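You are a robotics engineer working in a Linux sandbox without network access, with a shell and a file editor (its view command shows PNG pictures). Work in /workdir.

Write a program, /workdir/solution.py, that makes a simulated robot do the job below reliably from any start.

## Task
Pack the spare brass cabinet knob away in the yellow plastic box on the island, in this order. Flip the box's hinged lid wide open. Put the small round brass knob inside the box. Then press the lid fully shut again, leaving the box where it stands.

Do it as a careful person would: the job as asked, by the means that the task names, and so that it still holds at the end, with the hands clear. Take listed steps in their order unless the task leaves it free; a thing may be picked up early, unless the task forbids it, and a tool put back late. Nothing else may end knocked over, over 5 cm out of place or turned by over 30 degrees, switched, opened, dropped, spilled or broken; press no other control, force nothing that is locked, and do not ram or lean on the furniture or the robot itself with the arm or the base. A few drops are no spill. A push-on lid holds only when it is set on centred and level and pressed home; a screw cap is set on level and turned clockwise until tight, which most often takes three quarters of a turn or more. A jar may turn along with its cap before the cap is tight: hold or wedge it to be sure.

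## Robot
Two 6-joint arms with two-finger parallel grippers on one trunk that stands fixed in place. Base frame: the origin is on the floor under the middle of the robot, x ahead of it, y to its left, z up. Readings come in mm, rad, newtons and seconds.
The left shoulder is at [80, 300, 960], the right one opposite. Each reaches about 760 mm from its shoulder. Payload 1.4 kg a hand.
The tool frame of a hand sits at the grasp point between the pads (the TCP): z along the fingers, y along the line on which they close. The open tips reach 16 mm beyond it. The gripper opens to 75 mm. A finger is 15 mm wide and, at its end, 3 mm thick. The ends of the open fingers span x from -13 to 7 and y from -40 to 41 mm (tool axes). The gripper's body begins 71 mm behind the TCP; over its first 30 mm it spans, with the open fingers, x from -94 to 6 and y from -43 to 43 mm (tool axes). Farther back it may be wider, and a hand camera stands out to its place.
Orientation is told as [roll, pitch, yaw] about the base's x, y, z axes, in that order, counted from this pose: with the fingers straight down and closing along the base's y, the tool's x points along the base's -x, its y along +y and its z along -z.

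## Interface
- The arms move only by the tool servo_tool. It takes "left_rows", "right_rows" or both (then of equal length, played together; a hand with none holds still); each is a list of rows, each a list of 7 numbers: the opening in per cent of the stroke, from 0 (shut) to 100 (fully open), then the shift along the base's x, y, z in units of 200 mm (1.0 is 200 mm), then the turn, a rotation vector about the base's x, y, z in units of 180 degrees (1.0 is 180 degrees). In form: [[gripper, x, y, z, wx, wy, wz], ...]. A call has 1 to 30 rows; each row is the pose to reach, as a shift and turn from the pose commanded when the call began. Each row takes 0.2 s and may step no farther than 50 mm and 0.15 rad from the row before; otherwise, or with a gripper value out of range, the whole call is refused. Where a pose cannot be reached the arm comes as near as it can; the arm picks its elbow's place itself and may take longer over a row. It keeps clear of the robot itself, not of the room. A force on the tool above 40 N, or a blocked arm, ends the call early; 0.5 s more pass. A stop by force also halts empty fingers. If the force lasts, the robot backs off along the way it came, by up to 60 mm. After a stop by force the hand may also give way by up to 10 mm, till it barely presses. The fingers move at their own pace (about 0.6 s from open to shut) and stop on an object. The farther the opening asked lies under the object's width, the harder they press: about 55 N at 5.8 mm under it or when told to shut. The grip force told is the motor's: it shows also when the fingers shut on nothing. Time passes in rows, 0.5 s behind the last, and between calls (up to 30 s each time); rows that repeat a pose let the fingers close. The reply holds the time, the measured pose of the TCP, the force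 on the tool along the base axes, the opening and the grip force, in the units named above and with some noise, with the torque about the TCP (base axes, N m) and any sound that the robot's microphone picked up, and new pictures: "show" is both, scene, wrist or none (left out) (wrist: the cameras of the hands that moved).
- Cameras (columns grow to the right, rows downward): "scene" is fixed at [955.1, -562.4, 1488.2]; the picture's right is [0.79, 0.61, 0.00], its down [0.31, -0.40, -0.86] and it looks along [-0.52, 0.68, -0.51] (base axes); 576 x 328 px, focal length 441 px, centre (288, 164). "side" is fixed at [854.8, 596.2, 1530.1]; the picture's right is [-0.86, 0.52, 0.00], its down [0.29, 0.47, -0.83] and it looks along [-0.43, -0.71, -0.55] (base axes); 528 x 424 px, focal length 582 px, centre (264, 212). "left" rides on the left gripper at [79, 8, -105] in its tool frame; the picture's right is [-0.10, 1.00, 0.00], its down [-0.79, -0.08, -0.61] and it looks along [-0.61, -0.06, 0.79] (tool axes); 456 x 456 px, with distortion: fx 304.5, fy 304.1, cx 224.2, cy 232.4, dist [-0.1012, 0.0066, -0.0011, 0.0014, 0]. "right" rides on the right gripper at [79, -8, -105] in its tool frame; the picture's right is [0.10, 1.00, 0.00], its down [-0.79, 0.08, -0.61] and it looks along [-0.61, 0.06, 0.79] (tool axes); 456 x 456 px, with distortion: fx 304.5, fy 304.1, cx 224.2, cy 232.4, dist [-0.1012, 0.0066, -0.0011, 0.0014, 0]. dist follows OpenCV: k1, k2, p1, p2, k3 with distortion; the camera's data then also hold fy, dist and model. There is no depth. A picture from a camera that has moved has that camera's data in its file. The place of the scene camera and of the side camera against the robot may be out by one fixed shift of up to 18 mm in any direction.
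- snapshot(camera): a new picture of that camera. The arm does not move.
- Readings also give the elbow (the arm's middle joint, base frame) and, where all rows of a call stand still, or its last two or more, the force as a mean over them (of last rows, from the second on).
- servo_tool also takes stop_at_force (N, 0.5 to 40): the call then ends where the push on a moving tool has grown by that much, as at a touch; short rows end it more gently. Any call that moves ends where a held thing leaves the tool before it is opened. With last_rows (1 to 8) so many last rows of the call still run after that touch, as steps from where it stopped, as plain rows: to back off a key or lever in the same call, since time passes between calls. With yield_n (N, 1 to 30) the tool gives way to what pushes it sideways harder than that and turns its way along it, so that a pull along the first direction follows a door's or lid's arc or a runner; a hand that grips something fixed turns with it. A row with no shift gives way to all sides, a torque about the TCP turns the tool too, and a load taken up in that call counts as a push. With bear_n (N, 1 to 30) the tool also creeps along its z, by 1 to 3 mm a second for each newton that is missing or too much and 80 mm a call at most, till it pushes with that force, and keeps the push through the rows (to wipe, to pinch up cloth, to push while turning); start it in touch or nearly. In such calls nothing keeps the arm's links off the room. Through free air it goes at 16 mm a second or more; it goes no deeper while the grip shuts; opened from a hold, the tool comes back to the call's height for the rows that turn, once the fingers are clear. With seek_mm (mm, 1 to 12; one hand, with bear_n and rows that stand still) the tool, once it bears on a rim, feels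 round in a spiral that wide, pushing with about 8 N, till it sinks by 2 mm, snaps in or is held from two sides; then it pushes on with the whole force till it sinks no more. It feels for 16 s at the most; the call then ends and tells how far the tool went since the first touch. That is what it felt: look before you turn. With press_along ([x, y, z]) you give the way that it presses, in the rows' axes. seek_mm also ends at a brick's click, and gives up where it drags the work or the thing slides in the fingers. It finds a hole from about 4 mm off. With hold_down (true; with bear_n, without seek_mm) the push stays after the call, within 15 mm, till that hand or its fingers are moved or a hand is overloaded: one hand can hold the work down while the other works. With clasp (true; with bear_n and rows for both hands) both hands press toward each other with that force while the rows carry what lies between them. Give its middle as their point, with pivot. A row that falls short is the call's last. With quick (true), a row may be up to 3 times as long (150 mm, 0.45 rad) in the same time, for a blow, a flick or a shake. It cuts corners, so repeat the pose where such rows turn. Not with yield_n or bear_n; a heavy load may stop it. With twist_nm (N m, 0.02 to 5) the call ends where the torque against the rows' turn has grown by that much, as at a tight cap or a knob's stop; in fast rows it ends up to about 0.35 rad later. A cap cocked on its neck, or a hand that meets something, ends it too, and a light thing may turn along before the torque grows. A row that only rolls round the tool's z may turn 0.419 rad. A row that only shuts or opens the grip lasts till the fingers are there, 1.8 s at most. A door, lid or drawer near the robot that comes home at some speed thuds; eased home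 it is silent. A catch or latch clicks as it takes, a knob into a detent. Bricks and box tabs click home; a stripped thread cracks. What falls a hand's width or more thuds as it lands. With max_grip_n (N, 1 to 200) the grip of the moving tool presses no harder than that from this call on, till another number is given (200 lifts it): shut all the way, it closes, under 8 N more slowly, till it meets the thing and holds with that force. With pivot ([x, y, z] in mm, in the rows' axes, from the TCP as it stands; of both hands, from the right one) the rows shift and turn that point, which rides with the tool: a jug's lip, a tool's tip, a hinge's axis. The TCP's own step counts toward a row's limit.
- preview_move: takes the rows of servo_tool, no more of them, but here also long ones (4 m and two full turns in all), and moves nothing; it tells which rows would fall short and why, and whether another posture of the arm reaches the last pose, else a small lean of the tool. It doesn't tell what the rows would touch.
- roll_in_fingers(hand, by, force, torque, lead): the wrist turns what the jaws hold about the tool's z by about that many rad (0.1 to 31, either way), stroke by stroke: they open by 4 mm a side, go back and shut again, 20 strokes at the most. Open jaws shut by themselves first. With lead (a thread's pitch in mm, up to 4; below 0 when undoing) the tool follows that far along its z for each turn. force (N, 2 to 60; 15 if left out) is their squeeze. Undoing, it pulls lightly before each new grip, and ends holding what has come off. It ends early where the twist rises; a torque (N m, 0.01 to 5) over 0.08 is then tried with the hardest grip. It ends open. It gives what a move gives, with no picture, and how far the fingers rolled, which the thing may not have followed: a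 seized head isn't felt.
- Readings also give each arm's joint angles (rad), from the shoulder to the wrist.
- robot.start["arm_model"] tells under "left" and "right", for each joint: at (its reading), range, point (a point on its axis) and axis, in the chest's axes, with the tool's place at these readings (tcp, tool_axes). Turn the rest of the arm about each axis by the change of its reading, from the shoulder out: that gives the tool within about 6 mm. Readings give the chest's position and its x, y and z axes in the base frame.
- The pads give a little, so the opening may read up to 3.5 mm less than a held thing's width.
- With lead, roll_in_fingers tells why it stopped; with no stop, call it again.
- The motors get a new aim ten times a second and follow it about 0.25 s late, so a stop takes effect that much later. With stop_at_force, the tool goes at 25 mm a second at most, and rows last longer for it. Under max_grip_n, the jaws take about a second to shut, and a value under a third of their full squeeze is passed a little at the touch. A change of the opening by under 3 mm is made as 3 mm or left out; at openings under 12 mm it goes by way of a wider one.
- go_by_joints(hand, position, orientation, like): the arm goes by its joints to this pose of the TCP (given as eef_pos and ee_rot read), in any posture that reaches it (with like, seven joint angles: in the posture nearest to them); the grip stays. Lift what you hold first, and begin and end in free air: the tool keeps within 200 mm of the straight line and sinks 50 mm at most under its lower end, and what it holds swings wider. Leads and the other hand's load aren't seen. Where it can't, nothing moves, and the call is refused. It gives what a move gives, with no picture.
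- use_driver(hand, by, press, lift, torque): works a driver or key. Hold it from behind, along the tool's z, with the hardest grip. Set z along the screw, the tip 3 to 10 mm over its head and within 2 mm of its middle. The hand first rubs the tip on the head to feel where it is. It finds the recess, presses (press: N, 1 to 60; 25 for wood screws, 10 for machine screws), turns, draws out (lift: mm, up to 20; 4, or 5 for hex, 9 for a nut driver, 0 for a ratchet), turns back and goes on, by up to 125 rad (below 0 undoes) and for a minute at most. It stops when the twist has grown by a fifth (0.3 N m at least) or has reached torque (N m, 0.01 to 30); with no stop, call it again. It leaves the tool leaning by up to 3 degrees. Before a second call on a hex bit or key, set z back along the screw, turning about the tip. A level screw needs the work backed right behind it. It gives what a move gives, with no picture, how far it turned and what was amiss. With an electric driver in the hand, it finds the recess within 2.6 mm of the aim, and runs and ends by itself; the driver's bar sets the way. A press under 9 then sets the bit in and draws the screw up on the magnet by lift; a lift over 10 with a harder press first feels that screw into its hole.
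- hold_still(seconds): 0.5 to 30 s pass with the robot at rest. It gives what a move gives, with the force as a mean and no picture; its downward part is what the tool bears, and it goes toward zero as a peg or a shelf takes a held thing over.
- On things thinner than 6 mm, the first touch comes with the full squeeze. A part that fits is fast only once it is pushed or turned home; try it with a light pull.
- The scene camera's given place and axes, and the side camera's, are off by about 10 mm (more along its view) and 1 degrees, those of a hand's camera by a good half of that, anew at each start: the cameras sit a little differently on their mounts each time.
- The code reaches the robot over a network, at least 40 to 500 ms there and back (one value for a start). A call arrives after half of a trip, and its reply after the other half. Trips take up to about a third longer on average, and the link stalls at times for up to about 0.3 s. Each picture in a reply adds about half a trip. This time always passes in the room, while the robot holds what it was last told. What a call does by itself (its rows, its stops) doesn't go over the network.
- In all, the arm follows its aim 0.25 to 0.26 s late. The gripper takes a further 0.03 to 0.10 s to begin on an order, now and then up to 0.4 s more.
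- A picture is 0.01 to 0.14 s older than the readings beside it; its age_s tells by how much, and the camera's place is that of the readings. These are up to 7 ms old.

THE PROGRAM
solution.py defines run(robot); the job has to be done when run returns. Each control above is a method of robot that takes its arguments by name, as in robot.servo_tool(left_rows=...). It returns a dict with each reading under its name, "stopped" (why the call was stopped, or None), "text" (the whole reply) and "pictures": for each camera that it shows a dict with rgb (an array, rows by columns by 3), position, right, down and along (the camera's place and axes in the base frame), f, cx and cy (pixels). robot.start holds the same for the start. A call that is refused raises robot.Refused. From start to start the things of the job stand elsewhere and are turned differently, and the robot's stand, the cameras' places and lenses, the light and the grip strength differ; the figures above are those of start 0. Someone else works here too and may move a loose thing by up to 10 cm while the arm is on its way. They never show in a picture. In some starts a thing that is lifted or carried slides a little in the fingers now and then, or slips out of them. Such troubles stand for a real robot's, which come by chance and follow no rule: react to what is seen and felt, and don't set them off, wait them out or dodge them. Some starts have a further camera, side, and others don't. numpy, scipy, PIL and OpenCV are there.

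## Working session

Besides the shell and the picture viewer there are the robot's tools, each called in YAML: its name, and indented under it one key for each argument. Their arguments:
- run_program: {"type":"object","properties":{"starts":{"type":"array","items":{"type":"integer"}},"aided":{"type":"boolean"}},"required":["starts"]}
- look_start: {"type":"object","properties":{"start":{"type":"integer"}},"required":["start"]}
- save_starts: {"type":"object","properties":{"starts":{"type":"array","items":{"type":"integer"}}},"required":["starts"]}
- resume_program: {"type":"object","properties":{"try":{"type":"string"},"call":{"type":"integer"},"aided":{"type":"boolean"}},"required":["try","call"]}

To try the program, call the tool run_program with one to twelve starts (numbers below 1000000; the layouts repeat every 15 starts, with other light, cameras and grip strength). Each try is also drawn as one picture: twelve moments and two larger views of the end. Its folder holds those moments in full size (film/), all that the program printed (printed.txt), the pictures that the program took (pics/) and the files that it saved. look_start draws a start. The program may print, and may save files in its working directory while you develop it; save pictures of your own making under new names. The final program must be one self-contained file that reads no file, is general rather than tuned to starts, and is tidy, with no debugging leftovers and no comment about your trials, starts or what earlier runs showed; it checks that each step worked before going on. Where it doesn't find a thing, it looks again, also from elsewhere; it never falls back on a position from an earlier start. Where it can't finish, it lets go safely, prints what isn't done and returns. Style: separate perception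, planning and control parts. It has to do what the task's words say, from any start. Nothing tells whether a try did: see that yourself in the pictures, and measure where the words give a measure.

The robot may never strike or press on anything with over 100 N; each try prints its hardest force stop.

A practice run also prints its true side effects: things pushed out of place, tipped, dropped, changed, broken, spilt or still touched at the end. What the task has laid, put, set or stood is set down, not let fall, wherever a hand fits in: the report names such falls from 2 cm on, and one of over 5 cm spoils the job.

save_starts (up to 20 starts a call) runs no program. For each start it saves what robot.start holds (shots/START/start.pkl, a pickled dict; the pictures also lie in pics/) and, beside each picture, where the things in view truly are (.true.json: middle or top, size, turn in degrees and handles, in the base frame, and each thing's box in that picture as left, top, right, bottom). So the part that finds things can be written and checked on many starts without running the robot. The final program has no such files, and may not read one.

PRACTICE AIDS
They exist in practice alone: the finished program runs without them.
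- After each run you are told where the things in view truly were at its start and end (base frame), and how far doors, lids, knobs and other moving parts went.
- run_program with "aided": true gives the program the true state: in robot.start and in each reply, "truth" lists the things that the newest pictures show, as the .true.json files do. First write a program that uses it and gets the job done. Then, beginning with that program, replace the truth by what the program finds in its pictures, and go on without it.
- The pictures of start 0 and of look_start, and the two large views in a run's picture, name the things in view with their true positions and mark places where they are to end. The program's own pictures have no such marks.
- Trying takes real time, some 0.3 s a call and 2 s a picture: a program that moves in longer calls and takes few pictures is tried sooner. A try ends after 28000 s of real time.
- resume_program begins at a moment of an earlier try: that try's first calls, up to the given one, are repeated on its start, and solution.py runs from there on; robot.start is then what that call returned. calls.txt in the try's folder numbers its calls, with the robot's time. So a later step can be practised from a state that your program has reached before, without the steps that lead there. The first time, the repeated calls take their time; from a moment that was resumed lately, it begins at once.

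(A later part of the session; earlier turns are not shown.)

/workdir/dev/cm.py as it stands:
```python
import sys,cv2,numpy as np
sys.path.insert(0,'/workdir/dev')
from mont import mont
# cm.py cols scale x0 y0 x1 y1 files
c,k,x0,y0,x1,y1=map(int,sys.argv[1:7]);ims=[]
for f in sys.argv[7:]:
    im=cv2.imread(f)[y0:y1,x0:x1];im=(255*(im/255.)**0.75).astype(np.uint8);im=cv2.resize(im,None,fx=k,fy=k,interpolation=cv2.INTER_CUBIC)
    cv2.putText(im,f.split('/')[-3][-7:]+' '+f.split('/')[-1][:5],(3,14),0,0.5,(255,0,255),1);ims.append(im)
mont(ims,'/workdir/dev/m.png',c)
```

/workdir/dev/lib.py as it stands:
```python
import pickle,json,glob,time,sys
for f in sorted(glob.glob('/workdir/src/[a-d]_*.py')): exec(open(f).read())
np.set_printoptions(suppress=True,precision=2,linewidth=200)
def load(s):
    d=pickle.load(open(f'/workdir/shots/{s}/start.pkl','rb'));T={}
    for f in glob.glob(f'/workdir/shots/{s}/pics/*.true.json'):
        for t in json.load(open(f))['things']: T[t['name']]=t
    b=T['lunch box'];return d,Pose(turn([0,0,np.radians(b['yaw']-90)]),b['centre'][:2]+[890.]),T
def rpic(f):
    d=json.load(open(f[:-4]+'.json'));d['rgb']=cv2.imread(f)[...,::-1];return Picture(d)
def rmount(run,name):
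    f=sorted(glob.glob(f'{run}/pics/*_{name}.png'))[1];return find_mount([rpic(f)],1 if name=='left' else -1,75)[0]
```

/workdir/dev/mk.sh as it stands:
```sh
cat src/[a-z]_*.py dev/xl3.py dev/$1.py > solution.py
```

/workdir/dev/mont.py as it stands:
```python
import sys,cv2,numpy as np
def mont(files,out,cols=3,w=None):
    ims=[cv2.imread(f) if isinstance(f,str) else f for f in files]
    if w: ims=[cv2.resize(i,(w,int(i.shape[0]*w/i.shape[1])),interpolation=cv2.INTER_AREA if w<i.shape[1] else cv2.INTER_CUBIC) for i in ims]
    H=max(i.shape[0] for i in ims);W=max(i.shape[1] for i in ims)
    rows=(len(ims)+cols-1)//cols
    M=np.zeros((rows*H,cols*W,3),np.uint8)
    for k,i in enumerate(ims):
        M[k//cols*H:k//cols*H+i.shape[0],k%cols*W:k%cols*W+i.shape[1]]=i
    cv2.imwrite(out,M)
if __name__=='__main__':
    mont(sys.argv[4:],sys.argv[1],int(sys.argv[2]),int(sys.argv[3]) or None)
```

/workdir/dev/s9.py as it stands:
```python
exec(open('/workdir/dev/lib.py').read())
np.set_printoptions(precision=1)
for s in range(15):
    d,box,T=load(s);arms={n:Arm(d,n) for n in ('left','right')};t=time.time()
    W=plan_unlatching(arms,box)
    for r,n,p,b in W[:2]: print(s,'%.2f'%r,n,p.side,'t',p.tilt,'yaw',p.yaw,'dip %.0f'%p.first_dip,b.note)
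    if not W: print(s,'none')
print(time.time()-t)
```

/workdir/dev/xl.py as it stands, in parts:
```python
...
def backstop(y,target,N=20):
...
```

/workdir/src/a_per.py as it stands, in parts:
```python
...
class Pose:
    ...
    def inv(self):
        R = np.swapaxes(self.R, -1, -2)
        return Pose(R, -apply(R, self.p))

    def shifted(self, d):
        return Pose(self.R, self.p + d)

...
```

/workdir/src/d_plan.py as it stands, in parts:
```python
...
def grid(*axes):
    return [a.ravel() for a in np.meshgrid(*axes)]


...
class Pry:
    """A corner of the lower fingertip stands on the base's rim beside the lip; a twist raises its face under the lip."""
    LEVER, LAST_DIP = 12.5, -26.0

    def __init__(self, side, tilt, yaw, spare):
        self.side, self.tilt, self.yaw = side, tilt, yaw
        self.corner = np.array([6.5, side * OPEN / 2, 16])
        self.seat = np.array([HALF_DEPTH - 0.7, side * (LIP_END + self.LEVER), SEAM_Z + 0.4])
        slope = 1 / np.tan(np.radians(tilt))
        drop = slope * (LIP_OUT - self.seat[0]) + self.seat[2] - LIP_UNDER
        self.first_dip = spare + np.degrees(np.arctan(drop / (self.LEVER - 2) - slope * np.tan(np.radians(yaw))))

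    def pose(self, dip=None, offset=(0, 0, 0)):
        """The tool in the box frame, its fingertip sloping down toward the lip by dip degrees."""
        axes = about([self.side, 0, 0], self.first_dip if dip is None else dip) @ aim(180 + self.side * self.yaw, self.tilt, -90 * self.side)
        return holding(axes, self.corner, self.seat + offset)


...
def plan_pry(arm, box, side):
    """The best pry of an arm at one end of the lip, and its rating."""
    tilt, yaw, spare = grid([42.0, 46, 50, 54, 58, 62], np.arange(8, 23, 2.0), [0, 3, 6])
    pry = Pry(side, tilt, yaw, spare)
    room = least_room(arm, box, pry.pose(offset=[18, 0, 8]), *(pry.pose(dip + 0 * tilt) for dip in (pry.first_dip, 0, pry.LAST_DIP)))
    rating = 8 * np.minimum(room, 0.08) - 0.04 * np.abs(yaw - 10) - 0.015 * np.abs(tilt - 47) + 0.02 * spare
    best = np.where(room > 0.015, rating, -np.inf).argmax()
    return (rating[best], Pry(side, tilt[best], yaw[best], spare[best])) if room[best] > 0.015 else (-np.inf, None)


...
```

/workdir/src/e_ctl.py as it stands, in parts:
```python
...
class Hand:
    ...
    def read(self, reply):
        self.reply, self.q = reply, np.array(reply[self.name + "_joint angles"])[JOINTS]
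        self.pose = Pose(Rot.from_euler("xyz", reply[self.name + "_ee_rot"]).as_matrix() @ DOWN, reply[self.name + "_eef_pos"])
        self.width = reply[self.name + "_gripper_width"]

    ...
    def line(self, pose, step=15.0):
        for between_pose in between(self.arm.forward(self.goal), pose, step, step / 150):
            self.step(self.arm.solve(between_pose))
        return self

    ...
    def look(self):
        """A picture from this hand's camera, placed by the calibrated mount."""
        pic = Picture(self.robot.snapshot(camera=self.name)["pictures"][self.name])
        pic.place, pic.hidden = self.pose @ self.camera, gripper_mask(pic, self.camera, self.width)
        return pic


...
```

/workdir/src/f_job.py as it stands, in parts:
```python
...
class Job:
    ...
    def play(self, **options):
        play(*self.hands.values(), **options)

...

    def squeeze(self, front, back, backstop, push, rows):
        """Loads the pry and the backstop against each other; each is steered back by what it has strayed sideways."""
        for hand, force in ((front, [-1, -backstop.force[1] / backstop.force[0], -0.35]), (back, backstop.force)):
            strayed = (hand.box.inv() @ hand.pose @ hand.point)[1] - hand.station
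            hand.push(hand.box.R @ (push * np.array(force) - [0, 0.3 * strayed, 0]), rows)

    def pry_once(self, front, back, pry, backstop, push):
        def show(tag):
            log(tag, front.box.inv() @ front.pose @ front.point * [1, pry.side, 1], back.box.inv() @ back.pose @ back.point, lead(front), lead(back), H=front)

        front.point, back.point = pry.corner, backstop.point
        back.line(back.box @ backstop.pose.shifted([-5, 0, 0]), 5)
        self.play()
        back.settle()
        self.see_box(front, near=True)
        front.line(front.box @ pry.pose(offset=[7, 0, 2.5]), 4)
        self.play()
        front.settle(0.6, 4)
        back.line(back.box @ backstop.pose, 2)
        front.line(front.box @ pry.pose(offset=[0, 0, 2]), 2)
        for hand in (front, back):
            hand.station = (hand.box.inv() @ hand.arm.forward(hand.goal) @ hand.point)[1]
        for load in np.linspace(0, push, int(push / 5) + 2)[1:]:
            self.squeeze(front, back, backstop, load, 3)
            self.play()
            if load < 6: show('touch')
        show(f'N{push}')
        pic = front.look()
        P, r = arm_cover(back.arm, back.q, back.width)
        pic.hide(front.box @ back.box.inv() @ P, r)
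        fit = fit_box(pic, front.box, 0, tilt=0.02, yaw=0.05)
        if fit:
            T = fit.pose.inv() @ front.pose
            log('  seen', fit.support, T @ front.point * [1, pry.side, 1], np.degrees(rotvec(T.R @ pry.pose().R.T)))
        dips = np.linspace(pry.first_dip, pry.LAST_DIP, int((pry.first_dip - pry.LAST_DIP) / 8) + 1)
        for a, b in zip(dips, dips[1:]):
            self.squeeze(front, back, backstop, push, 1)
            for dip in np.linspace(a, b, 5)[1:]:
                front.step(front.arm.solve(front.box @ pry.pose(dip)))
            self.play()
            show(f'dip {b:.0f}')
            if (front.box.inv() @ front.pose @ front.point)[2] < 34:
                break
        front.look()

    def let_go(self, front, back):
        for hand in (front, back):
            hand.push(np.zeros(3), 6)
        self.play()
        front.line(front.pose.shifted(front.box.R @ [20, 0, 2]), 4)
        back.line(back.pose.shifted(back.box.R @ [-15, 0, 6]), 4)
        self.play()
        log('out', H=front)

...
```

run_program:
  starts: [3,4,6]
  aided: true

```text
start 3: the program ran to its end; ended at 119 s after 80 calls; force stops 0; side effects: none; picture: runs/040_start3/film.png
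truly, at the start (base frame, mm): lunch box lid middle [493.0, 148.0, 957.0], turned to -0.0 degrees (shut 0.0, open 105.0); brass cabinet knob middle [545.0, -100.0, 903.0], turned 18.0 degrees; lunch box middle [493.0, 145.0, 911.0], turned 173.0 degrees; shelf edge with loose banding middle [710.0, 350.0, 899.0], turned 90.0 degrees; undrilled drawer front middle [740.0, -320.0, 899.0], turned 88.0 degrees
truly, at the end (base frame, mm): lunch box lid middle [494.0, 149.0, 957.0], turned to -0.0 degrees (shut 0.0, open 105.0); brass cabinet knob middle [545.0, -100.0, 903.0], turned 18.0 degrees; lunch box middle [493.0, 146.0, 912.0], turned 174.0 degrees; patched filler panel middle [740.0, 30.0, 899.0], turned 92.0 degrees; shelf edge with loose banding middle [710.0, 350.0, 899.0], turned 90.0 degrees; cabinet bar pull middle [880.0, 50.0, 896.0], turned 90.0 degrees
truly, parts that move: lunch box lid turns from 0 (shut) to 105 (open) degrees: -0 at the start, -0 to 0.1 on the way, -0 at the end
left 1 50.0 18.0 room 0.84 lead 36 gap 51 slope 6 y 43 skew 0.00 z [ 0.9 -0.1 -0.5] x [ 0.   1.  -0.1]
touch [66.7 49.4 44. ] [-62.9  43.7  60. ] 17 9  |box 0,0,1 0d lid -0.0
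N13 [63.5 49.  44.5] [-65.   43.4  47.3] 40 23  |box 0,-1,1 0d lid 0.0
  seen 0.84 [67.3 49.7 43.3] [ 0.1 -0.2 -0.3]
dip 1 [63.7 48.6 43.9] [-65.   43.5  47.3] 39 23  |box 0,-1,1 0d lid 0.0
dip -8 [63.8 48.2 43.4] [-65.1  43.5  47.3] 42 23  |box 0,-1,1 0d lid 0.0
dip -17 [63.8 52.5 42.6] [-65.1  43.5  47.3] 44 23  |box 0,-1,1 0d lid 0.0
dip -26 [64.3 47.8 42.7] [-65.1  43.4  47.3] 45 23  |box 0,-1,1 0d lid 0.0
out  |box 0,0,1 0d lid -0.0
touch [66.8 47.  43.9] [-65.4  45.9  56.9] 18 11  |box 0,0,1 0d lid 0.0
N18 [62.9 47.7 44.3] [-65.4  43.3  49.2] 58 36  |box 0,0,1 0d lid 0.0
  seen 0.84 [67.3 47.4 43.2] [-0.4 -0.1 -0.3]
dip 1 [63.1 47.7 43.8] [-65.3  43.5  49.1] 56 36  |box 0,0,1 0d lid 0.0
dip -8 [63.1 47.8 43.1] [-65.3  43.5  49.1] 59 36  |box 0,0,1 0d lid 0.0
dip -17 [62.8 52.3 42.7] [-65.3  43.5  49.1] 61 36  |box 0,0,1 0d lid 0.0
dip -26 [63.1 49.1 42. ] [-65.3  43.5  49.1] 63 36  |box 0,0,1 0d lid 0.0
out  |box 0,0,1 0d lid -0.0
touch [66.  47.5 47.5] [-65.6  44.7  57.5] 17 10  |box 0,0,1 0d lid -0.0
N23 [61.2 47.6 47.8] [-65.3  45.1  48.6] 70 44  |box 0,0,1 0d lid -0.0
  seen 0.83 [67.4 46.5 46.1] [-0.6  0.3 -0.2]
dip 1 [61.3 49.5 44.6] [-65.3  45.   48.7] 70 44  |box 0,0,1 1d lid 0.1
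dip -8 [61.5 49.2 43.6] [-65.3  45.   48.7] 72 44  |box 0,0,1 1d lid 0.1
dip -17 [61.3 50.7 43. ] [-65.3  44.9  48.7] 76 45  |box 0,0,1 1d lid 0.1
dip -26 [61.3 51.9 42.1] [-65.4  44.8  48.7] 79 45  |box 0,0,1 1d lid 0.0
out  |box 0,1,1 1d lid -0.0

start 4: the program ran to its end; ended at 45 s after 31 calls; force stops 0; side effects: none; picture: runs/040_start4/film.png
truly, at the start (base frame, mm): lunch box lid middle [440.0, -27.0, 957.0], turned to -0.0 degrees (shut 0.0, open 105.0); brass cabinet knob middle [570.0, -206.0, 903.0], turned 2.0 degrees; lunch box middle [440.0, -30.0, 911.0], turned 170.0 degrees; shelf edge with loose banding middle [710.0, 350.0, 899.0], turned 90.0 degrees; undrilled drawer front middle [740.0, -320.0, 899.0], turned 88.0 degrees
truly, at the end (base frame, mm): lunch box lid middle [434.0, -27.0, 960.0], turned to 2.6 degrees (shut 0.0, open 105.0); brass cabinet knob middle [570.0, -206.0, 903.0], turned 2.0 degrees; lunch box middle [433.0, -29.0, 912.0], turned 171.0 degrees; patched filler panel middle [740.0, 30.0, 899.0], turned 92.0 degrees; undrilled drawer front middle [740.0, -320.0, 899.0], turned 88.0 degrees; shelf edge with loose banding middle [710.0, 350.0, 899.0], turned 90.0 degrees
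truly, parts that move: lunch box lid turns from 0 (shut) to 105 (open) degrees: -0 at the start, -0 to 6 on the way, 2.6 at the end
left 1 46.0 10.0 room 0.56 lead 22 gap 63 slope 6 y 43 skew 0.00 z [ 0.9  0.  -0.5] x [-0.1  1.  -0.1]
touch [63.  48.5 42.7] [-64.3  43.3  58.2] 11 4  |box -1,-2,1 1d lid -0.0
N13 [60.1 48.8 42.9] [-66.2  43.6  48.4] 34 14  |box -1,-3,1 1d lid -0.0
  seen 0.75 [67.7 48.1 42.7] [ 0.9  0.4 -1.1]
dip 10 [59.9 48.3 42.3] [-66.4  43.5  47.9] 33 14  |box -1,-3,1 1d lid -0.0
dip 1 [59.9 48.1 41.5] [-66.3  43.3  47.8] 35 14  |box -1,-3,1 1d lid 0.2
dip -8 [60.3 48.3 41.2] [-66.3  43.5  47.7] 37 14  |box -1,-3,1 1d lid 1.1
dip -17 [53.4 52.9 40.1] [-65.4  44.9  47. ] 32 13  |box -4,-2,1 1d lid 4.4
dip -26 [53.5 51.2 40.4] [-65.1  45.4  47. ] 31 12  |box -5,-1,1 1d lid 6.0
out  |box -7,1,1 1d lid 2.6
POPPED 13

start 6: the program ran to its end; ended at 77 s after 56 calls; force stops 0; side effects: none; picture: runs/040_start6/film.png
truly, at the start (base frame, mm): lunch box lid middle [514.0, 68.0, 957.0], turned to -0.0 degrees (shut 0.0, open 105.0); brass cabinet knob middle [486.0, -128.0, 903.0], turned 54.0 degrees; lunch box middle [515.0, 65.0, 911.0], turned -163.0 degrees; shelf edge with loose banding middle [710.0, 300.0, 899.0], turned 90.0 degrees; undrilled drawer front middle [740.0, -370.0, 899.0], turned 88.0 degrees
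truly, at the end (base frame, mm): lunch box lid middle [507.0, 76.0, 960.0], turned to 2.6 degrees (shut 0.0, open 105.0); brass cabinet knob middle [486.0, -128.0, 903.0], turned 54.0 degrees; lunch box middle [507.0, 75.0, 912.0], turned -164.0 degrees; patched filler panel middle [740.0, -20.0, 899.0], turned 92.0 degrees; shelf edge with loose banding middle [710.0, 300.0, 899.0], turned 90.0 degrees; cabinet bar pull middle [880.0, 0.0, 896.0], turned 90.0 degrees; undrilled drawer front middle [740.0, -370.0, 899.0], turned 88.0 degrees; cabinet bar pull middle [925.0, 0.0, 896.0], turned 93.0 degrees
truly, parts that move: lunch box lid turns from 0 (shut) to 105 (open) degrees: -0 at the start, -0 to 5.2 on the way, 2.6 at the end
left 1 46.0 10.0 room 0.27 lead 58 gap 51 slope 6 y 43 skew 0.00 z [ 0.9 -0.1 -0.3] x [ 0.1  1.  -0.2]
  fit r 0.66 133 [1.2 1.5 7.8] [-0.3 -1.1 -1.1] 0.0
touch [68.2 44.2 43.8] [-65.9  44.3  56.1] 13 14  |box 1,0,1 -1d lid -0.0
N13 [65.5 45.8 42.4] [-65.5  44.9  45.3] 32 35  |box 2,0,1 -1d lid 0.0
  seen 0.81 [68.  46.5 42.8] [-0.7 -0.7  1. ]
dip 10 [65.  46.3 43. ] [-65.8  42.7  45.3] 33 36  |box 2,0,1 -1d lid 0.0
dip 1 [65.  47.9 42.9] [-65.8  42.7  45.4] 34 37  |box 1,0,1 0d lid 0.1
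dip -8 [64.7 51.9 36.9] [-65.5  42.7  45.4] 37 37  |box 0,1,1 1d lid -0.0
dip -17 [64.6 51.8 37.2] [-65.5  42.7  45.4] 39 37  |box 0,1,1 1d lid -0.0
dip -26 [64.4 52.8 37.6] [-65.5  42.8  45.4] 39 37  |box 0,1,1 1d lid -0.0
out  |box -1,2,1 1d lid -0.0
touch [68.5 45.1 45.1] [-66.7  44.8  53. ] 14 13  |box 0,3,1 -1d lid -0.0
N18 [64.3 46.1 45. ] [-65.2  41.5  44.2] 42 53  |box 1,2,1 0d lid -0.0
  seen 0.81 [68.  46.9 45.3] [-0.3 -0.6  1.2]
dip 10 [64.4 46.9 44.5] [-65.4  42.4  43.6] 44 52  |box 1,2,1 0d lid -0.0
dip 1 [64.  47.2 43.8] [-65.3  43.2  43.4] 46 51  |box 1,3,1 0d lid 0.2
dip -8 [63.8 47.5 44.2] [-65.3  43.5  43.6] 49 51  |box 1,3,1 0d lid 0.9
dip -17 [57.8 49.6 42.4] [-61.9  45.5  43.4] 48 47  |box -1,5,1 -1d lid 4.1
dip -26 [57.9 51.4 43.1] [-61.7  45.3  43.3] 49 45  |box -3,5,1 0d lid 5.2
out  |box -8,10,1 -1d lid 2.6
POPPED 18
```

```bash
cd /workdir; ls runs/040_start3/pics runs/040_start4/pics
```

```text
runs/040_start3/pics:
000_left.json
000_left.png
000_right.json
000_right.png
000_scene.json
000_scene.png
000_side.json
000_side.png
002_left.json
002_left.png
003_right.json
003_right.png
006_right.json
006_right.png
010_left.json
010_left.png
017_left.json
017_left.png
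028_left.json
028_left.png
035_left.json
035_left.png
038_left.json
038_left.png
046_left.json
046_left.png
058_left.json
058_left.png
064_left.json
064_left.png
068_left.json
068_left.png
076_left.json
076_left.png
089_left.json
089_left.png
095_left.json
095_left.png
099_left.json
099_left.png

runs/040_start4/pics:
000_left.json
000_left.png
000_right.json
000_right.png
000_scene.json
000_scene.png
000_side.json
000_side.png
002_left.json
002_left.png
003_right.json
003_right.png
006_right.json
006_right.png
010_left.json
010_left.png
017_left.json
017_left.png
028_left.json
028_left.png
035_left.json
035_left.png
```

```bash
cd /workdir; python3 dev/cm.py 3 1 0 0 456 456 runs/040_start3/pics/0{17,28,35}_left.png runs/040_start4/pics/0{17,28,35}_left.png
```

```text
(no output)
```

View /workdir/dev/m.png

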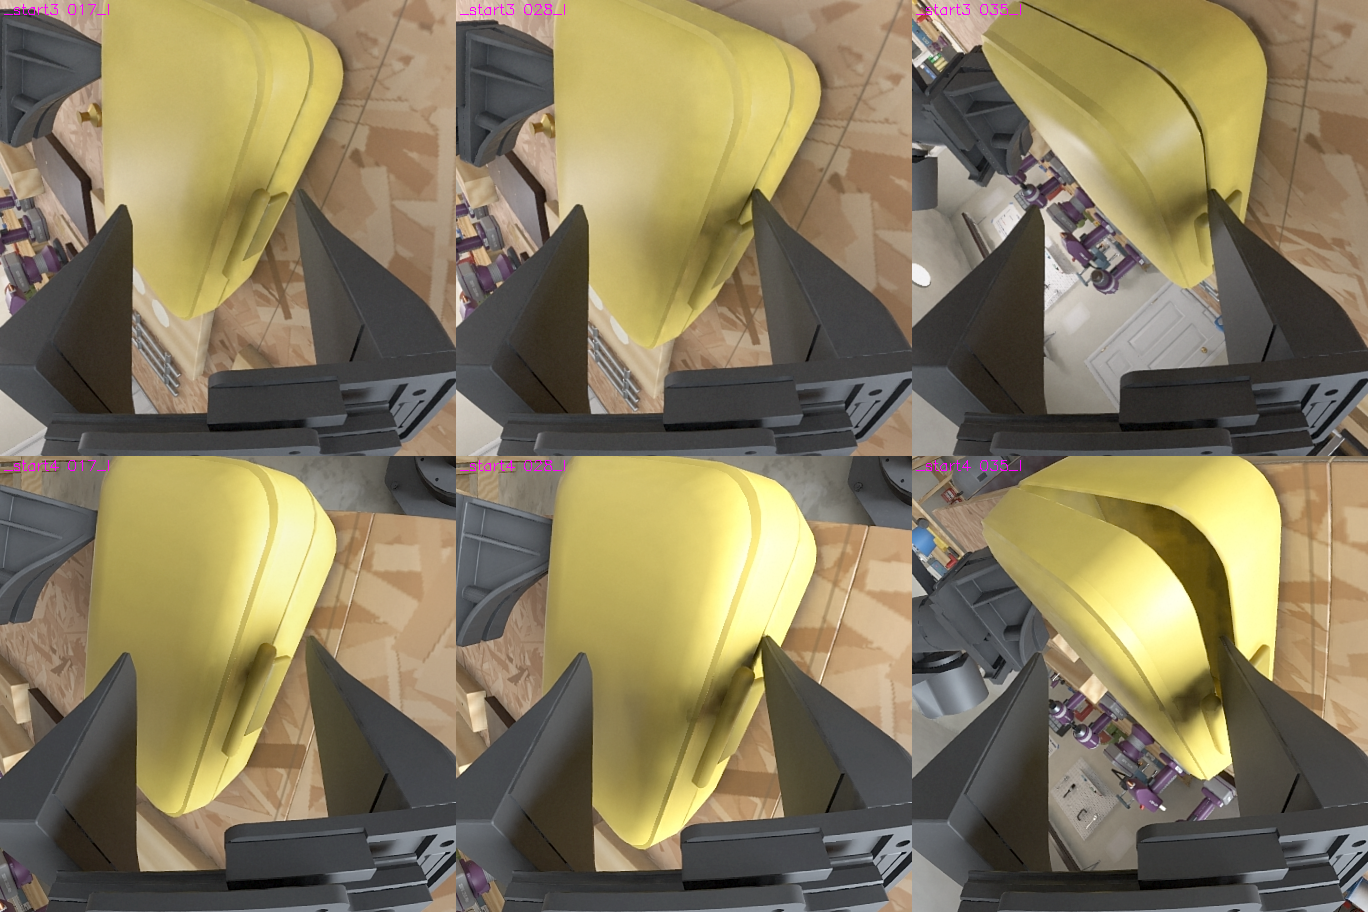

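```bash
cd /workdir; python3 - <<'EOF'
s=open('src/d_plan.py').read()
s=s.replace('LEVER, LAST_DIP = 12.5, -26.0','LEVER, LAST_DIP = 11.0, -24.0')
s=s.replace("grid([42.0, 46, 50, 54, 58, 62], np.arange(8, 23, 2.0), [0, 3, 6])","grid(np.arange(43, 68, 3.0), np.arange(9, 19, 1.0), [-2, 0, 2, 4, 6])")
s=s.replace("- 0.04 * np.abs(yaw - 10) - 0.015 * np.abs(tilt - 47) + 0.02 * spare","- 0.12 * np.abs(yaw - 10) - 0.012 * np.abs(tilt - 49) + 0.03 * spare")
open('src/d_plan.py','w').write(s)
s=open('src/f_job.py').read()
s=s.replace("def squeeze(self, front, back, backstop, push, rows):","def squeeze(self, front, back, backstop, push, rows, down=1.0):")
s=s.replace("(push * np.array(force) - [0, 0.3 * strayed, 0])","(push * np.array(force) * [1, 1, down] - [0, 0.3 * strayed, 0])")
s=s.replace('''        back.line(back.box @ backstop.pose, 2)
        front.line(front.box @ pry.pose(offset=[0, 0, 2]), 2)
''','''        back.line(back.box @ backstop.pose.shifted([3, 0, 0]), 2)
        front.line(front.box @ pry.pose(offset=[-3, 0, 2.5]), 2)
''')
s=s.replace('''            self.squeeze(front, back, backstop, load, 3)
            self.play()
            if load < 6: show('touch')
''','''            if load < 6:
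                self.play()
                show('meet')
            self.squeeze(front, back, backstop, load, 3, load > 6)
            self.play()
            if load < 6: show('touch')
''')
s=s.replace('''            if (front.box.inv() @ front.pose @ front.point)[2] < 34:
                break
        front.look()
''','''            moved = front.box.R.T @ (front.pose @ front.point - seated)
            if moved[2] < -8 or moved[0] < -4:
                break
''')
s=s.replace("        dips = np.lin","        seated = front.pose @ front.point\n        dips = np.lin")
s=s.replace("front.line(front.pose.shifted(front.box.R @ [20, 0, 2]), 4)","front.line(front.pose.shifted(front.box.R @ [20, 0, 8]), 4)")
open('src/f_job.py','w').write(s)
EOF
python3 dev/s9.py | cut -c1-60; sh dev/mk.sh e31
```

```text
0 0.38 left 1 t 49.0 yaw 10.0 dip 21 room 0.40 lead 93 gap 4
1 0.08 right -1 t 67.0 yaw 10.0 dip 0 room 0.37 lead 82 gap 
1 -0.12 right 1 t 49.0 yaw 10.0 dip 21 room 0.32 lead 95 gap
2 1.06 left 1 t 52.0 yaw 10.0 dip 18 room 0.39 lead 46 gap 4
3 0.33 left 1 t 64.0 yaw 13.0 dip 1 room 0.58 lead 36 gap 58
4 1.19 left 1 t 49.0 yaw 10.0 dip 21 room 0.56 lead 22 gap 6
5 0.98 right -1 t 49.0 yaw 10.0 dip 21 room 0.35 lead 74 gap
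6 1.04 left 1 t 49.0 yaw 10.0 dip 21 room 0.27 lead 59 gap 5
7 -1.36 left 1 t 49.0 yaw 10.0 dip 21 room 0.46 lead 144 gap
8 0.67 right -1 t 64.0 yaw 11.0 dip 2 room 0.73 lead 16 gap 
9 0.92 right -1 t 49.0 yaw 10.0 dip 21 room 0.54 lead 81 gap
9 -0.43 right 1 t 49.0 yaw 10.0 dip 21 room 0.67 lead 112 ga
10 0.62 right -1 t 67.0 yaw 10.0 dip 8 room 0.55 lead 81 gap
10 0.19 right 1 t 49.0 yaw 10.0 dip 21 room 0.55 lead 93 gap
11 0.88 left 1 t 67.0 yaw 10.0 dip 6 room 0.36 lead 31 gap 5
12 0.71 right -1 t 64.0 yaw 10.0 dip 2 room 0.64 lead 36 gap
13 -2.76 left 1 t 49.0 yaw 10.0 dip 21 room 0.41 lead 162 ga
14 0.94 right -1 t 49.0 yaw 10.0 dip 21 room 0.13 lead 53 ga
14 0.88 right 1 t 61.0 yaw 10.0 dip 12 room 0.22 lead 63 gap
0.16750335693359375
```

run_program:
  starts: [3,8,9,0]
  aided: true

```text
start 3: the program ran to its end; ended at 102 s after 70 calls; force stops 0; side effects: none; picture: runs/041_start3/film.png
truly, at the start (base frame, mm): lunch box lid middle [493.0, 148.0, 957.0], turned to -0.0 degrees (shut 0.0, open 105.0); brass cabinet knob middle [545.0, -100.0, 903.0], turned 18.0 degrees; lunch box middle [493.0, 145.0, 911.0], turned 173.0 degrees; shelf edge with loose banding middle [710.0, 350.0, 899.0], turned 90.0 degrees; undrilled drawer front middle [740.0, -320.0, 899.0], turned 88.0 degrees
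truly, at the end (base frame, mm): lunch box lid middle [490.0, 154.0, 960.0], turned to 2.6 degrees (shut 0.0, open 105.0); brass cabinet knob middle [545.0, -100.0, 903.0], turned 18.0 degrees; lunch box middle [490.0, 153.0, 912.0], turned 175.0 degrees; shelf edge with loose banding middle [710.0, 350.0, 899.0], turned 90.0 degrees; patched filler panel middle [740.0, 30.0, 899.0], turned 92.0 degrees
truly, parts that move: lunch box lid turns from 0 (shut) to 105 (open) degrees: -0 at the start, -0 to 2.6 on the way, 2.6 at the end
left 1 64.0 13.0 room 0.58 lead 36 gap 58 slope 6 y 42 skew 0.00 z [ 0.9  0.1 -0.4] x [-0.4  0.6 -0.7]
  fit r 0.66 142 [-4.8  3.8 -5.7] [2.7 0.4 0.4] 0.0
meet [66.6 45.8 44.6] [-63.   43.3  69.1] 7 5  |box 0,0,1 0d lid -0.0
touch [65.2 47.5 48.1] [-61.9  42.5  70.9] 19 11  |box 0,0,1 0d lid -0.0
N13 [63.5 46.1 46.3] [-65.   42.4  51.4] 36 28  |box 0,0,1 0d lid -0.0
  seen 0.93 [67.8 46.5 45.5] [-0.7 -0.2  0.2]
dip -8 [64.  46.1 43.9] [-64.9  41.9  50.1] 32 26  |box 0,0,1 0d lid -0.0
dip -16 [64.3 50.2 43.1] [-65.  42.  50.] 33 26  |box 0,0,1 0d lid -0.0
dip -24 [64.5 45.  42.4] [-65.  42.  50.] 34 26  |box 0,0,1 0d lid 0.0
out  |box 0,2,1 0d lid -0.0
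meet [66.6 46.2 45.5] [-64.3  41.4  69.2] 6 6  |box 0,1,1 0d lid -0.0
touch [65.9 46.2 45.9] [-62.8  39.8  73. ] 22 14  |box 0,2,1 0d lid -0.0
N18 [62.4 46.5 45.4] [-66.4  41.9  47.7] 48 41  |box 0,1,1 1d lid -0.0
  seen 0.92 [67.8 46.1 44.6] [-0.1 -0.1 -0.8]
dip -8 [63.  46.4 43.5] [-66.5  41.3  47.8] 44 37  |box 0,1,1 1d lid 0.1
dip -16 [63.2 51.2 41.4] [-66.   40.6  47.9] 45 38  |box -2,3,1 3d lid -0.0
dip -24 [63.2 49.8 38.7] [-65.9  40.7  47.9] 45 38  |box -2,3,1 3d lid -0.0
out  |box -3,5,1 1d lid -0.0
meet [67.7 45.1 44.7] [-63.8  41.3  68.6] 8 5  |box -2,4,1 1d lid -0.0
touch [66.3 45.6 45.4] [-62.8  41.4  70.2] 23 14  |box -2,4,1 1d lid -0.0
N23 [61.5 46.2 44.4] [-65.1  41.1  47.4] 59 46  |box -3,4,1 1d lid 0.0
  seen 0.8 [67.3 45.4 43.6] [-0.5 -0.3 -1. ]
dip -8 [62.2 49.3 43.4] [-65.   40.7  47.5] 55 47  |box -4,6,1 3d lid 0.2
dip -16 [62.4 49.3 43. ] [-65.   40.6  47.5] 55 48  |box -4,6,1 3d lid 0.9
dip -24 [62.4 49.2 42.7] [-64.9  40.1  47.7] 58 48  |box -4,6,1 3d lid 2.6
out  |box -3,8,1 2d lid 2.6
POPPED 23

start 8: the program ran to its end; ended at 91 s after 69 calls; force stops 0; side effects: none; picture: runs/041_start8/film.png
truly, at the start (base frame, mm): lunch box lid middle [455.0, -11.0, 957.0], turned to -0.0 degrees (shut 0.0, open 105.0); brass cabinet knob middle [513.0, -233.0, 903.0], turned 25.0 degrees; lunch box middle [454.0, -8.0, 911.0], turned 21.0 degrees; shelf edge with loose banding middle [710.0, 350.0, 899.0], turned 90.0 degrees; undrilled drawer front middle [740.0, -320.0, 899.0], turned 88.0 degrees
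truly, at the end (base frame, mm): lunch box lid middle [441.0, -38.0, 957.0], turned to -0.0 degrees (shut 0.0, open 105.0); brass cabinet knob middle [513.0, -233.0, 903.0], turned 25.0 degrees; lunch box middle [441.0, -35.0, 912.0], turned 0.0 degrees; patched filler panel middle [740.0, 30.0, 899.0], turned 92.0 degrees; undrilled drawer front middle [740.0, -320.0, 899.0], turned 88.0 degrees; shelf edge with loose banding middle [710.0, 350.0, 899.0], turned 90.0 degrees
truly, parts that move: lunch box lid turns from 0 (shut) to 105 (open) degrees: -0 at the start, -0 to 0.2 on the way, -0 at the end
right -1 64.0 11.0 room 0.73 lead 16 gap 71 slope 6 y -42 skew 0.00 z [ 0.9  0.  -0.4] x [-0.2 -0.9 -0.5]
  fit r 0.70 133 [-0.  -3.5 -9. ] [-2.4 -0.7 -1.8] 0.0
  fit r 0.68 140 [-1.6 -1.5  5.5] [-1.6  0.4  1.2] 0.0
meet [68.8 45.1 44.1] [-63.9 -42.9  64.3] 9 5  |box 0,0,1 0d lid -0.0
touch [67.2 46.6 44.7] [-63.1 -40.7  66.1] 23 12  |box 0,-1,1 -1d lid 0.0
N13 [64.9 46.7 44.4] [-65.  -40.2  55.1] 39 15  |box 0,-1,1 -2d lid 0.0
  seen 0.65 [67.9 42.6 43.6] [ 0.4 -0.2  1.2]
dip -7 [65.6 48.  42.7] [-65.2 -41.   54.4] 34 16  |box -1,-2,1 -3d lid 0.1
dip -15 [63.3 53.6 23.9] [-65.2 -41.1  52.9] 38 16  |box -1,-5,1 -6d lid -0.0
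out  |box -1,-6,1 -5d lid -0.0
  fit r 0.69 135 [ 8.1 -0.8 -2.7] [ 0.1  0.1 -5.7] 0.0
meet [68.1 44.3 45.1] [-64.4 -42.   64.5] 7 5  |box -1,-6,1 -5d lid -0.0
touch [67.1 48.4 45.1] [-63.4 -41.3  65.6] 21 12  |box -2,-8,1 -7d lid 0.0
N18 [62.8 49.  44. ] [-66.4 -37.2  48.1] 45 24  |box -1,-7,1 -8d lid -0.0
  seen 0.63 [67.9 44.3 43.4] [-0.5 -0.7  2.2]
dip -7 [63.6 49.5 42.3] [-67.7 -42.7  43.3] 42 27  |box -1,-7,1 -8d lid 0.1
dip -15 [57.3 64.6 16.2] [-68.1 -38.3  41.5] 43 26  |box -3,-11,1 -14d lid -0.0
out  |box -3,-16,1 -12d lid -0.0
meet [66.8 45.6 44.6] [-63.4 -42.4  65.3] 5 4  |box -3,-16,1 -12d lid -0.0
touch [65.8 46.1 45. ] [-62.4 -41.   66.5] 18 10  |box -3,-16,1 -12d lid -0.0
N23 [60.5 49.3 43.7] [-66.2 -42.   41.3] 50 32  |box -3,-16,1 -14d lid 0.0
  seen 0.65 [68.1 44.7 43.8] [-0.6 -0.4  1.7]
dip -7 [60.9 49.9 42.8] [-66.3 -41.5  41.2] 48 31  |box -3,-16,1 -14d lid 0.2
dip -15 [53.7 69.8 26.2] [-65.4 -40.2  36.9] 38 32  |box -10,-20,12 -23d t7 lid -0.0
out  |box -13,-27,1 -21d lid -0.0
  fit r 0.70 126 [ 9.3 -9.8 -1.4] [-0.1  0.6 -9.4] 0.0

start 9: the program ran to its end; ended at 52 s after 30 calls; force stops 0; side effects: none; picture: runs/041_start9/film.png
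truly, at the start (base frame, mm): lunch box lid middle [529.0, 27.0, 957.0], turned to -0.0 degrees (shut 0.0, open 105.0); brass cabinet knob middle [437.0, -201.0, 903.0], turned 1.0 degrees; lunch box middle [531.0, 29.0, 911.0], turned -53.0 degrees
truly, at the end (base frame, mm): lunch box lid middle [530.0, 28.0, 960.0], turned to 2.5 degrees (shut 0.0, open 105.0); brass cabinet knob middle [437.0, -201.0, 903.0], turned 1.0 degrees; lunch box middle [531.0, 29.0, 912.0], turned -54.0 degrees; patched filler panel middle [790.0, 30.0, 899.0], turned 92.0 degrees; shelf edge with loose banding middle [760.0, 350.0, 899.0], turned 90.0 degrees; cabinet bar pull middle [930.0, 50.0, 896.0], turned 90.0 degrees; cabinet bar pull middle [975.0, 50.0, 896.0], turned 93.0 degrees
truly, parts that move: lunch box lid turns from 0 (shut) to 105 (open) degrees: -0 at the start, -0 to 2.5 on the way, 2.5 at the end
right -1 49.0 10.0 room 0.54 lead 81 gap 49 slope 6 y -42 skew 0.00 z [ 0.3  0.8 -0.5] x [ 0.9 -0.3  0.1]
meet [68.  47.4 45.3] [-65.4 -42.3  51.8] 4 7  |box 0,0,1 0d lid -0.0
touch [65.1 45.9 47.8] [-64.4 -40.8  54.9] 25 22  |box 0,0,1 0d lid -0.0
N13 [64.  46.2 47.6] [-62.  -42.4  47.4] 40 57  |box 1,0,1 -1d lid -0.0
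  seen 0.83 [67.  47.1 46. ] [-0.2 -0.7  1.1]
dip 12 [64.6 46.5 46.9] [-62.  -42.4  46.4] 47 57  |box 1,0,1 -1d lid -0.0
dip 3 [65.1 46.1 45.6] [-61.6 -42.6  46.1] 50 57  |box 0,0,1 -1d lid 0.1
dip -6 [65.5 45.9 46.1] [-62.3 -42.6  45.6] 54 57  |box 0,0,1 -1d lid 1.0
dip -15 [65.3 46.1 47.1] [-62.5 -42.9  45.1] 41 57  |box 0,0,1 -1d lid 2.5
dip -24 [65.4 46.8 47.6] [-62.4 -43.1  44.9] 33 57  |box 0,0,1 -1d lid 2.5
out  |box 0,0,1 -1d lid 2.5
POPPED 13

start 0: the program ran to its end; ended at 87 s after 56 calls; force stops 0; side effects: none; picture: runs/041_start0/film.png
truly, at the start (base frame, mm): lunch box lid middle [599.0, 82.0, 957.0], turned to -0.0 degrees (shut 0.0, open 105.0); brass cabinet knob middle [683.0, -89.0, 903.0], turned 7.0 degrees; lunch box middle [601.0, 80.0, 911.0], turned -143.0 degrees; shelf edge with loose banding middle [810.0, 350.0, 899.0], turned 90.0 degrees; undrilled drawer front middle [840.0, -320.0, 899.0], turned 88.0 degrees
truly, at the end (base frame, mm): lunch box lid middle [602.0, 79.0, 960.0], turned to 2.6 degrees (shut 0.0, open 105.0); brass cabinet knob middle [684.0, -88.0, 903.0], turned 8.0 degrees; lunch box middle [603.0, 78.0, 912.0], turned -146.0 degrees; patched filler panel middle [840.0, 30.0, 899.0], turned 92.0 degrees; undrilled drawer front middle [840.0, -320.0, 899.0], turned 88.0 degrees; cabinet bar pull middle [980.0, 50.0, 896.0], turned 90.0 degrees; shelf edge with loose banding middle [810.0, 350.0, 899.0], turned 90.0 degrees; cabinet bar pull middle [1025.0, 50.0, 896.0], turned 93.0 degrees
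truly, parts that move: lunch box lid turns from 0 (shut) to 105 (open) degrees: -0 at the start, -0 to 2.6 on the way, 2.6 at the end
left 1 49.0 10.0 room 0.40 lead 93 gap 45 slope 6 y 56 skew -0.10 z [ 0.7 -0.7 -0.3] x [ 0.7  0.7 -0.2]
  fit r 0.49 96 [ 6.   3.4 13.1] [-2.1 -0.4  1.4] 0.0
meet [68.  46.5 45.9] [-65.1  56.3  51.5] 4 12  |box 0,0,1 0d lid -0.0
touch [66.3 46.9 46.7] [-62.8  55.3  56.6] 17 24  |box 1,0,1 0d lid 0.0
N13 [62.8 47.8 46.1] [-58.6  55.6  34.6] 29 58  |box 2,-2,1 -1d lid -0.0
  seen 0.86 [67.2 48.  47.1] [ 0.5 -0.7  1.5]
dip 12 [62.8 47.6 46. ] [-58.7  55.6  34.7] 28 58  |box 2,-2,1 -1d lid -0.0
dip 3 [62.5 48.8 44.7] [-58.3  55.6  34.7] 32 58  |box 2,-2,1 -1d lid 0.1
dip -6 [62.4 49.1 45.8] [-58.4  55.6  34.6] 34 58  |box 2,-2,1 -1d lid 0.0
dip -15 [62.5 52.  46.5] [-58.4  55.6  34.5] 36 58  |box 2,-2,1 -1d lid 0.0
dip -24 [62.7 48.1 47.3] [-58.3  55.6  34.5] 38 58  |box 2,-2,1 -1d lid 0.0
out  |box 1,-1,1 -1d lid -0.0
meet [67.5 46.6 47.2] [-65.2  55.4  54.9] 5 9  |box 2,-1,1 -1d lid -0.0
touch [65.2 46.9 46.9] [-62.3  55.   59.9] 17 24  |box 3,-2,1 -2d lid 0.0
N18 [62.3 48.3 46.1] [-58.1  53.7  44.4] 40 85  |box 3,-2,1 -2d lid -0.0
  seen 0.86 [67.2 47.  45.7] [ 0.3 -0.7  1.1]
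dip 12 [61.  48.9 46.4] [-56.5  57.9  20.3] 39 80  |box 3,-5,1 -2d lid -0.0
dip 3 [59.9 49.1 45.4] [-56.5  56.   18.4] 43 80  |box 3,-5,1 -2d lid 0.0
dip -6 [59.8 50.1 46.4] [-56.3  57.   18. ] 47 80  |box 3,-5,1 -2d lid 0.7
dip -15 [59.3 50.6 47.9] [-56.4  56.5  17.7] 50 80  |box 3,-5,1 -2d lid 2.6
dip -24 [58.9 51.  48.7] [-56.6  56.5  17.3] 52 80  |box 3,-5,1 -2d lid 2.6
out  |box 2,-2,1 -3d lid 2.6
POPPED 18
```

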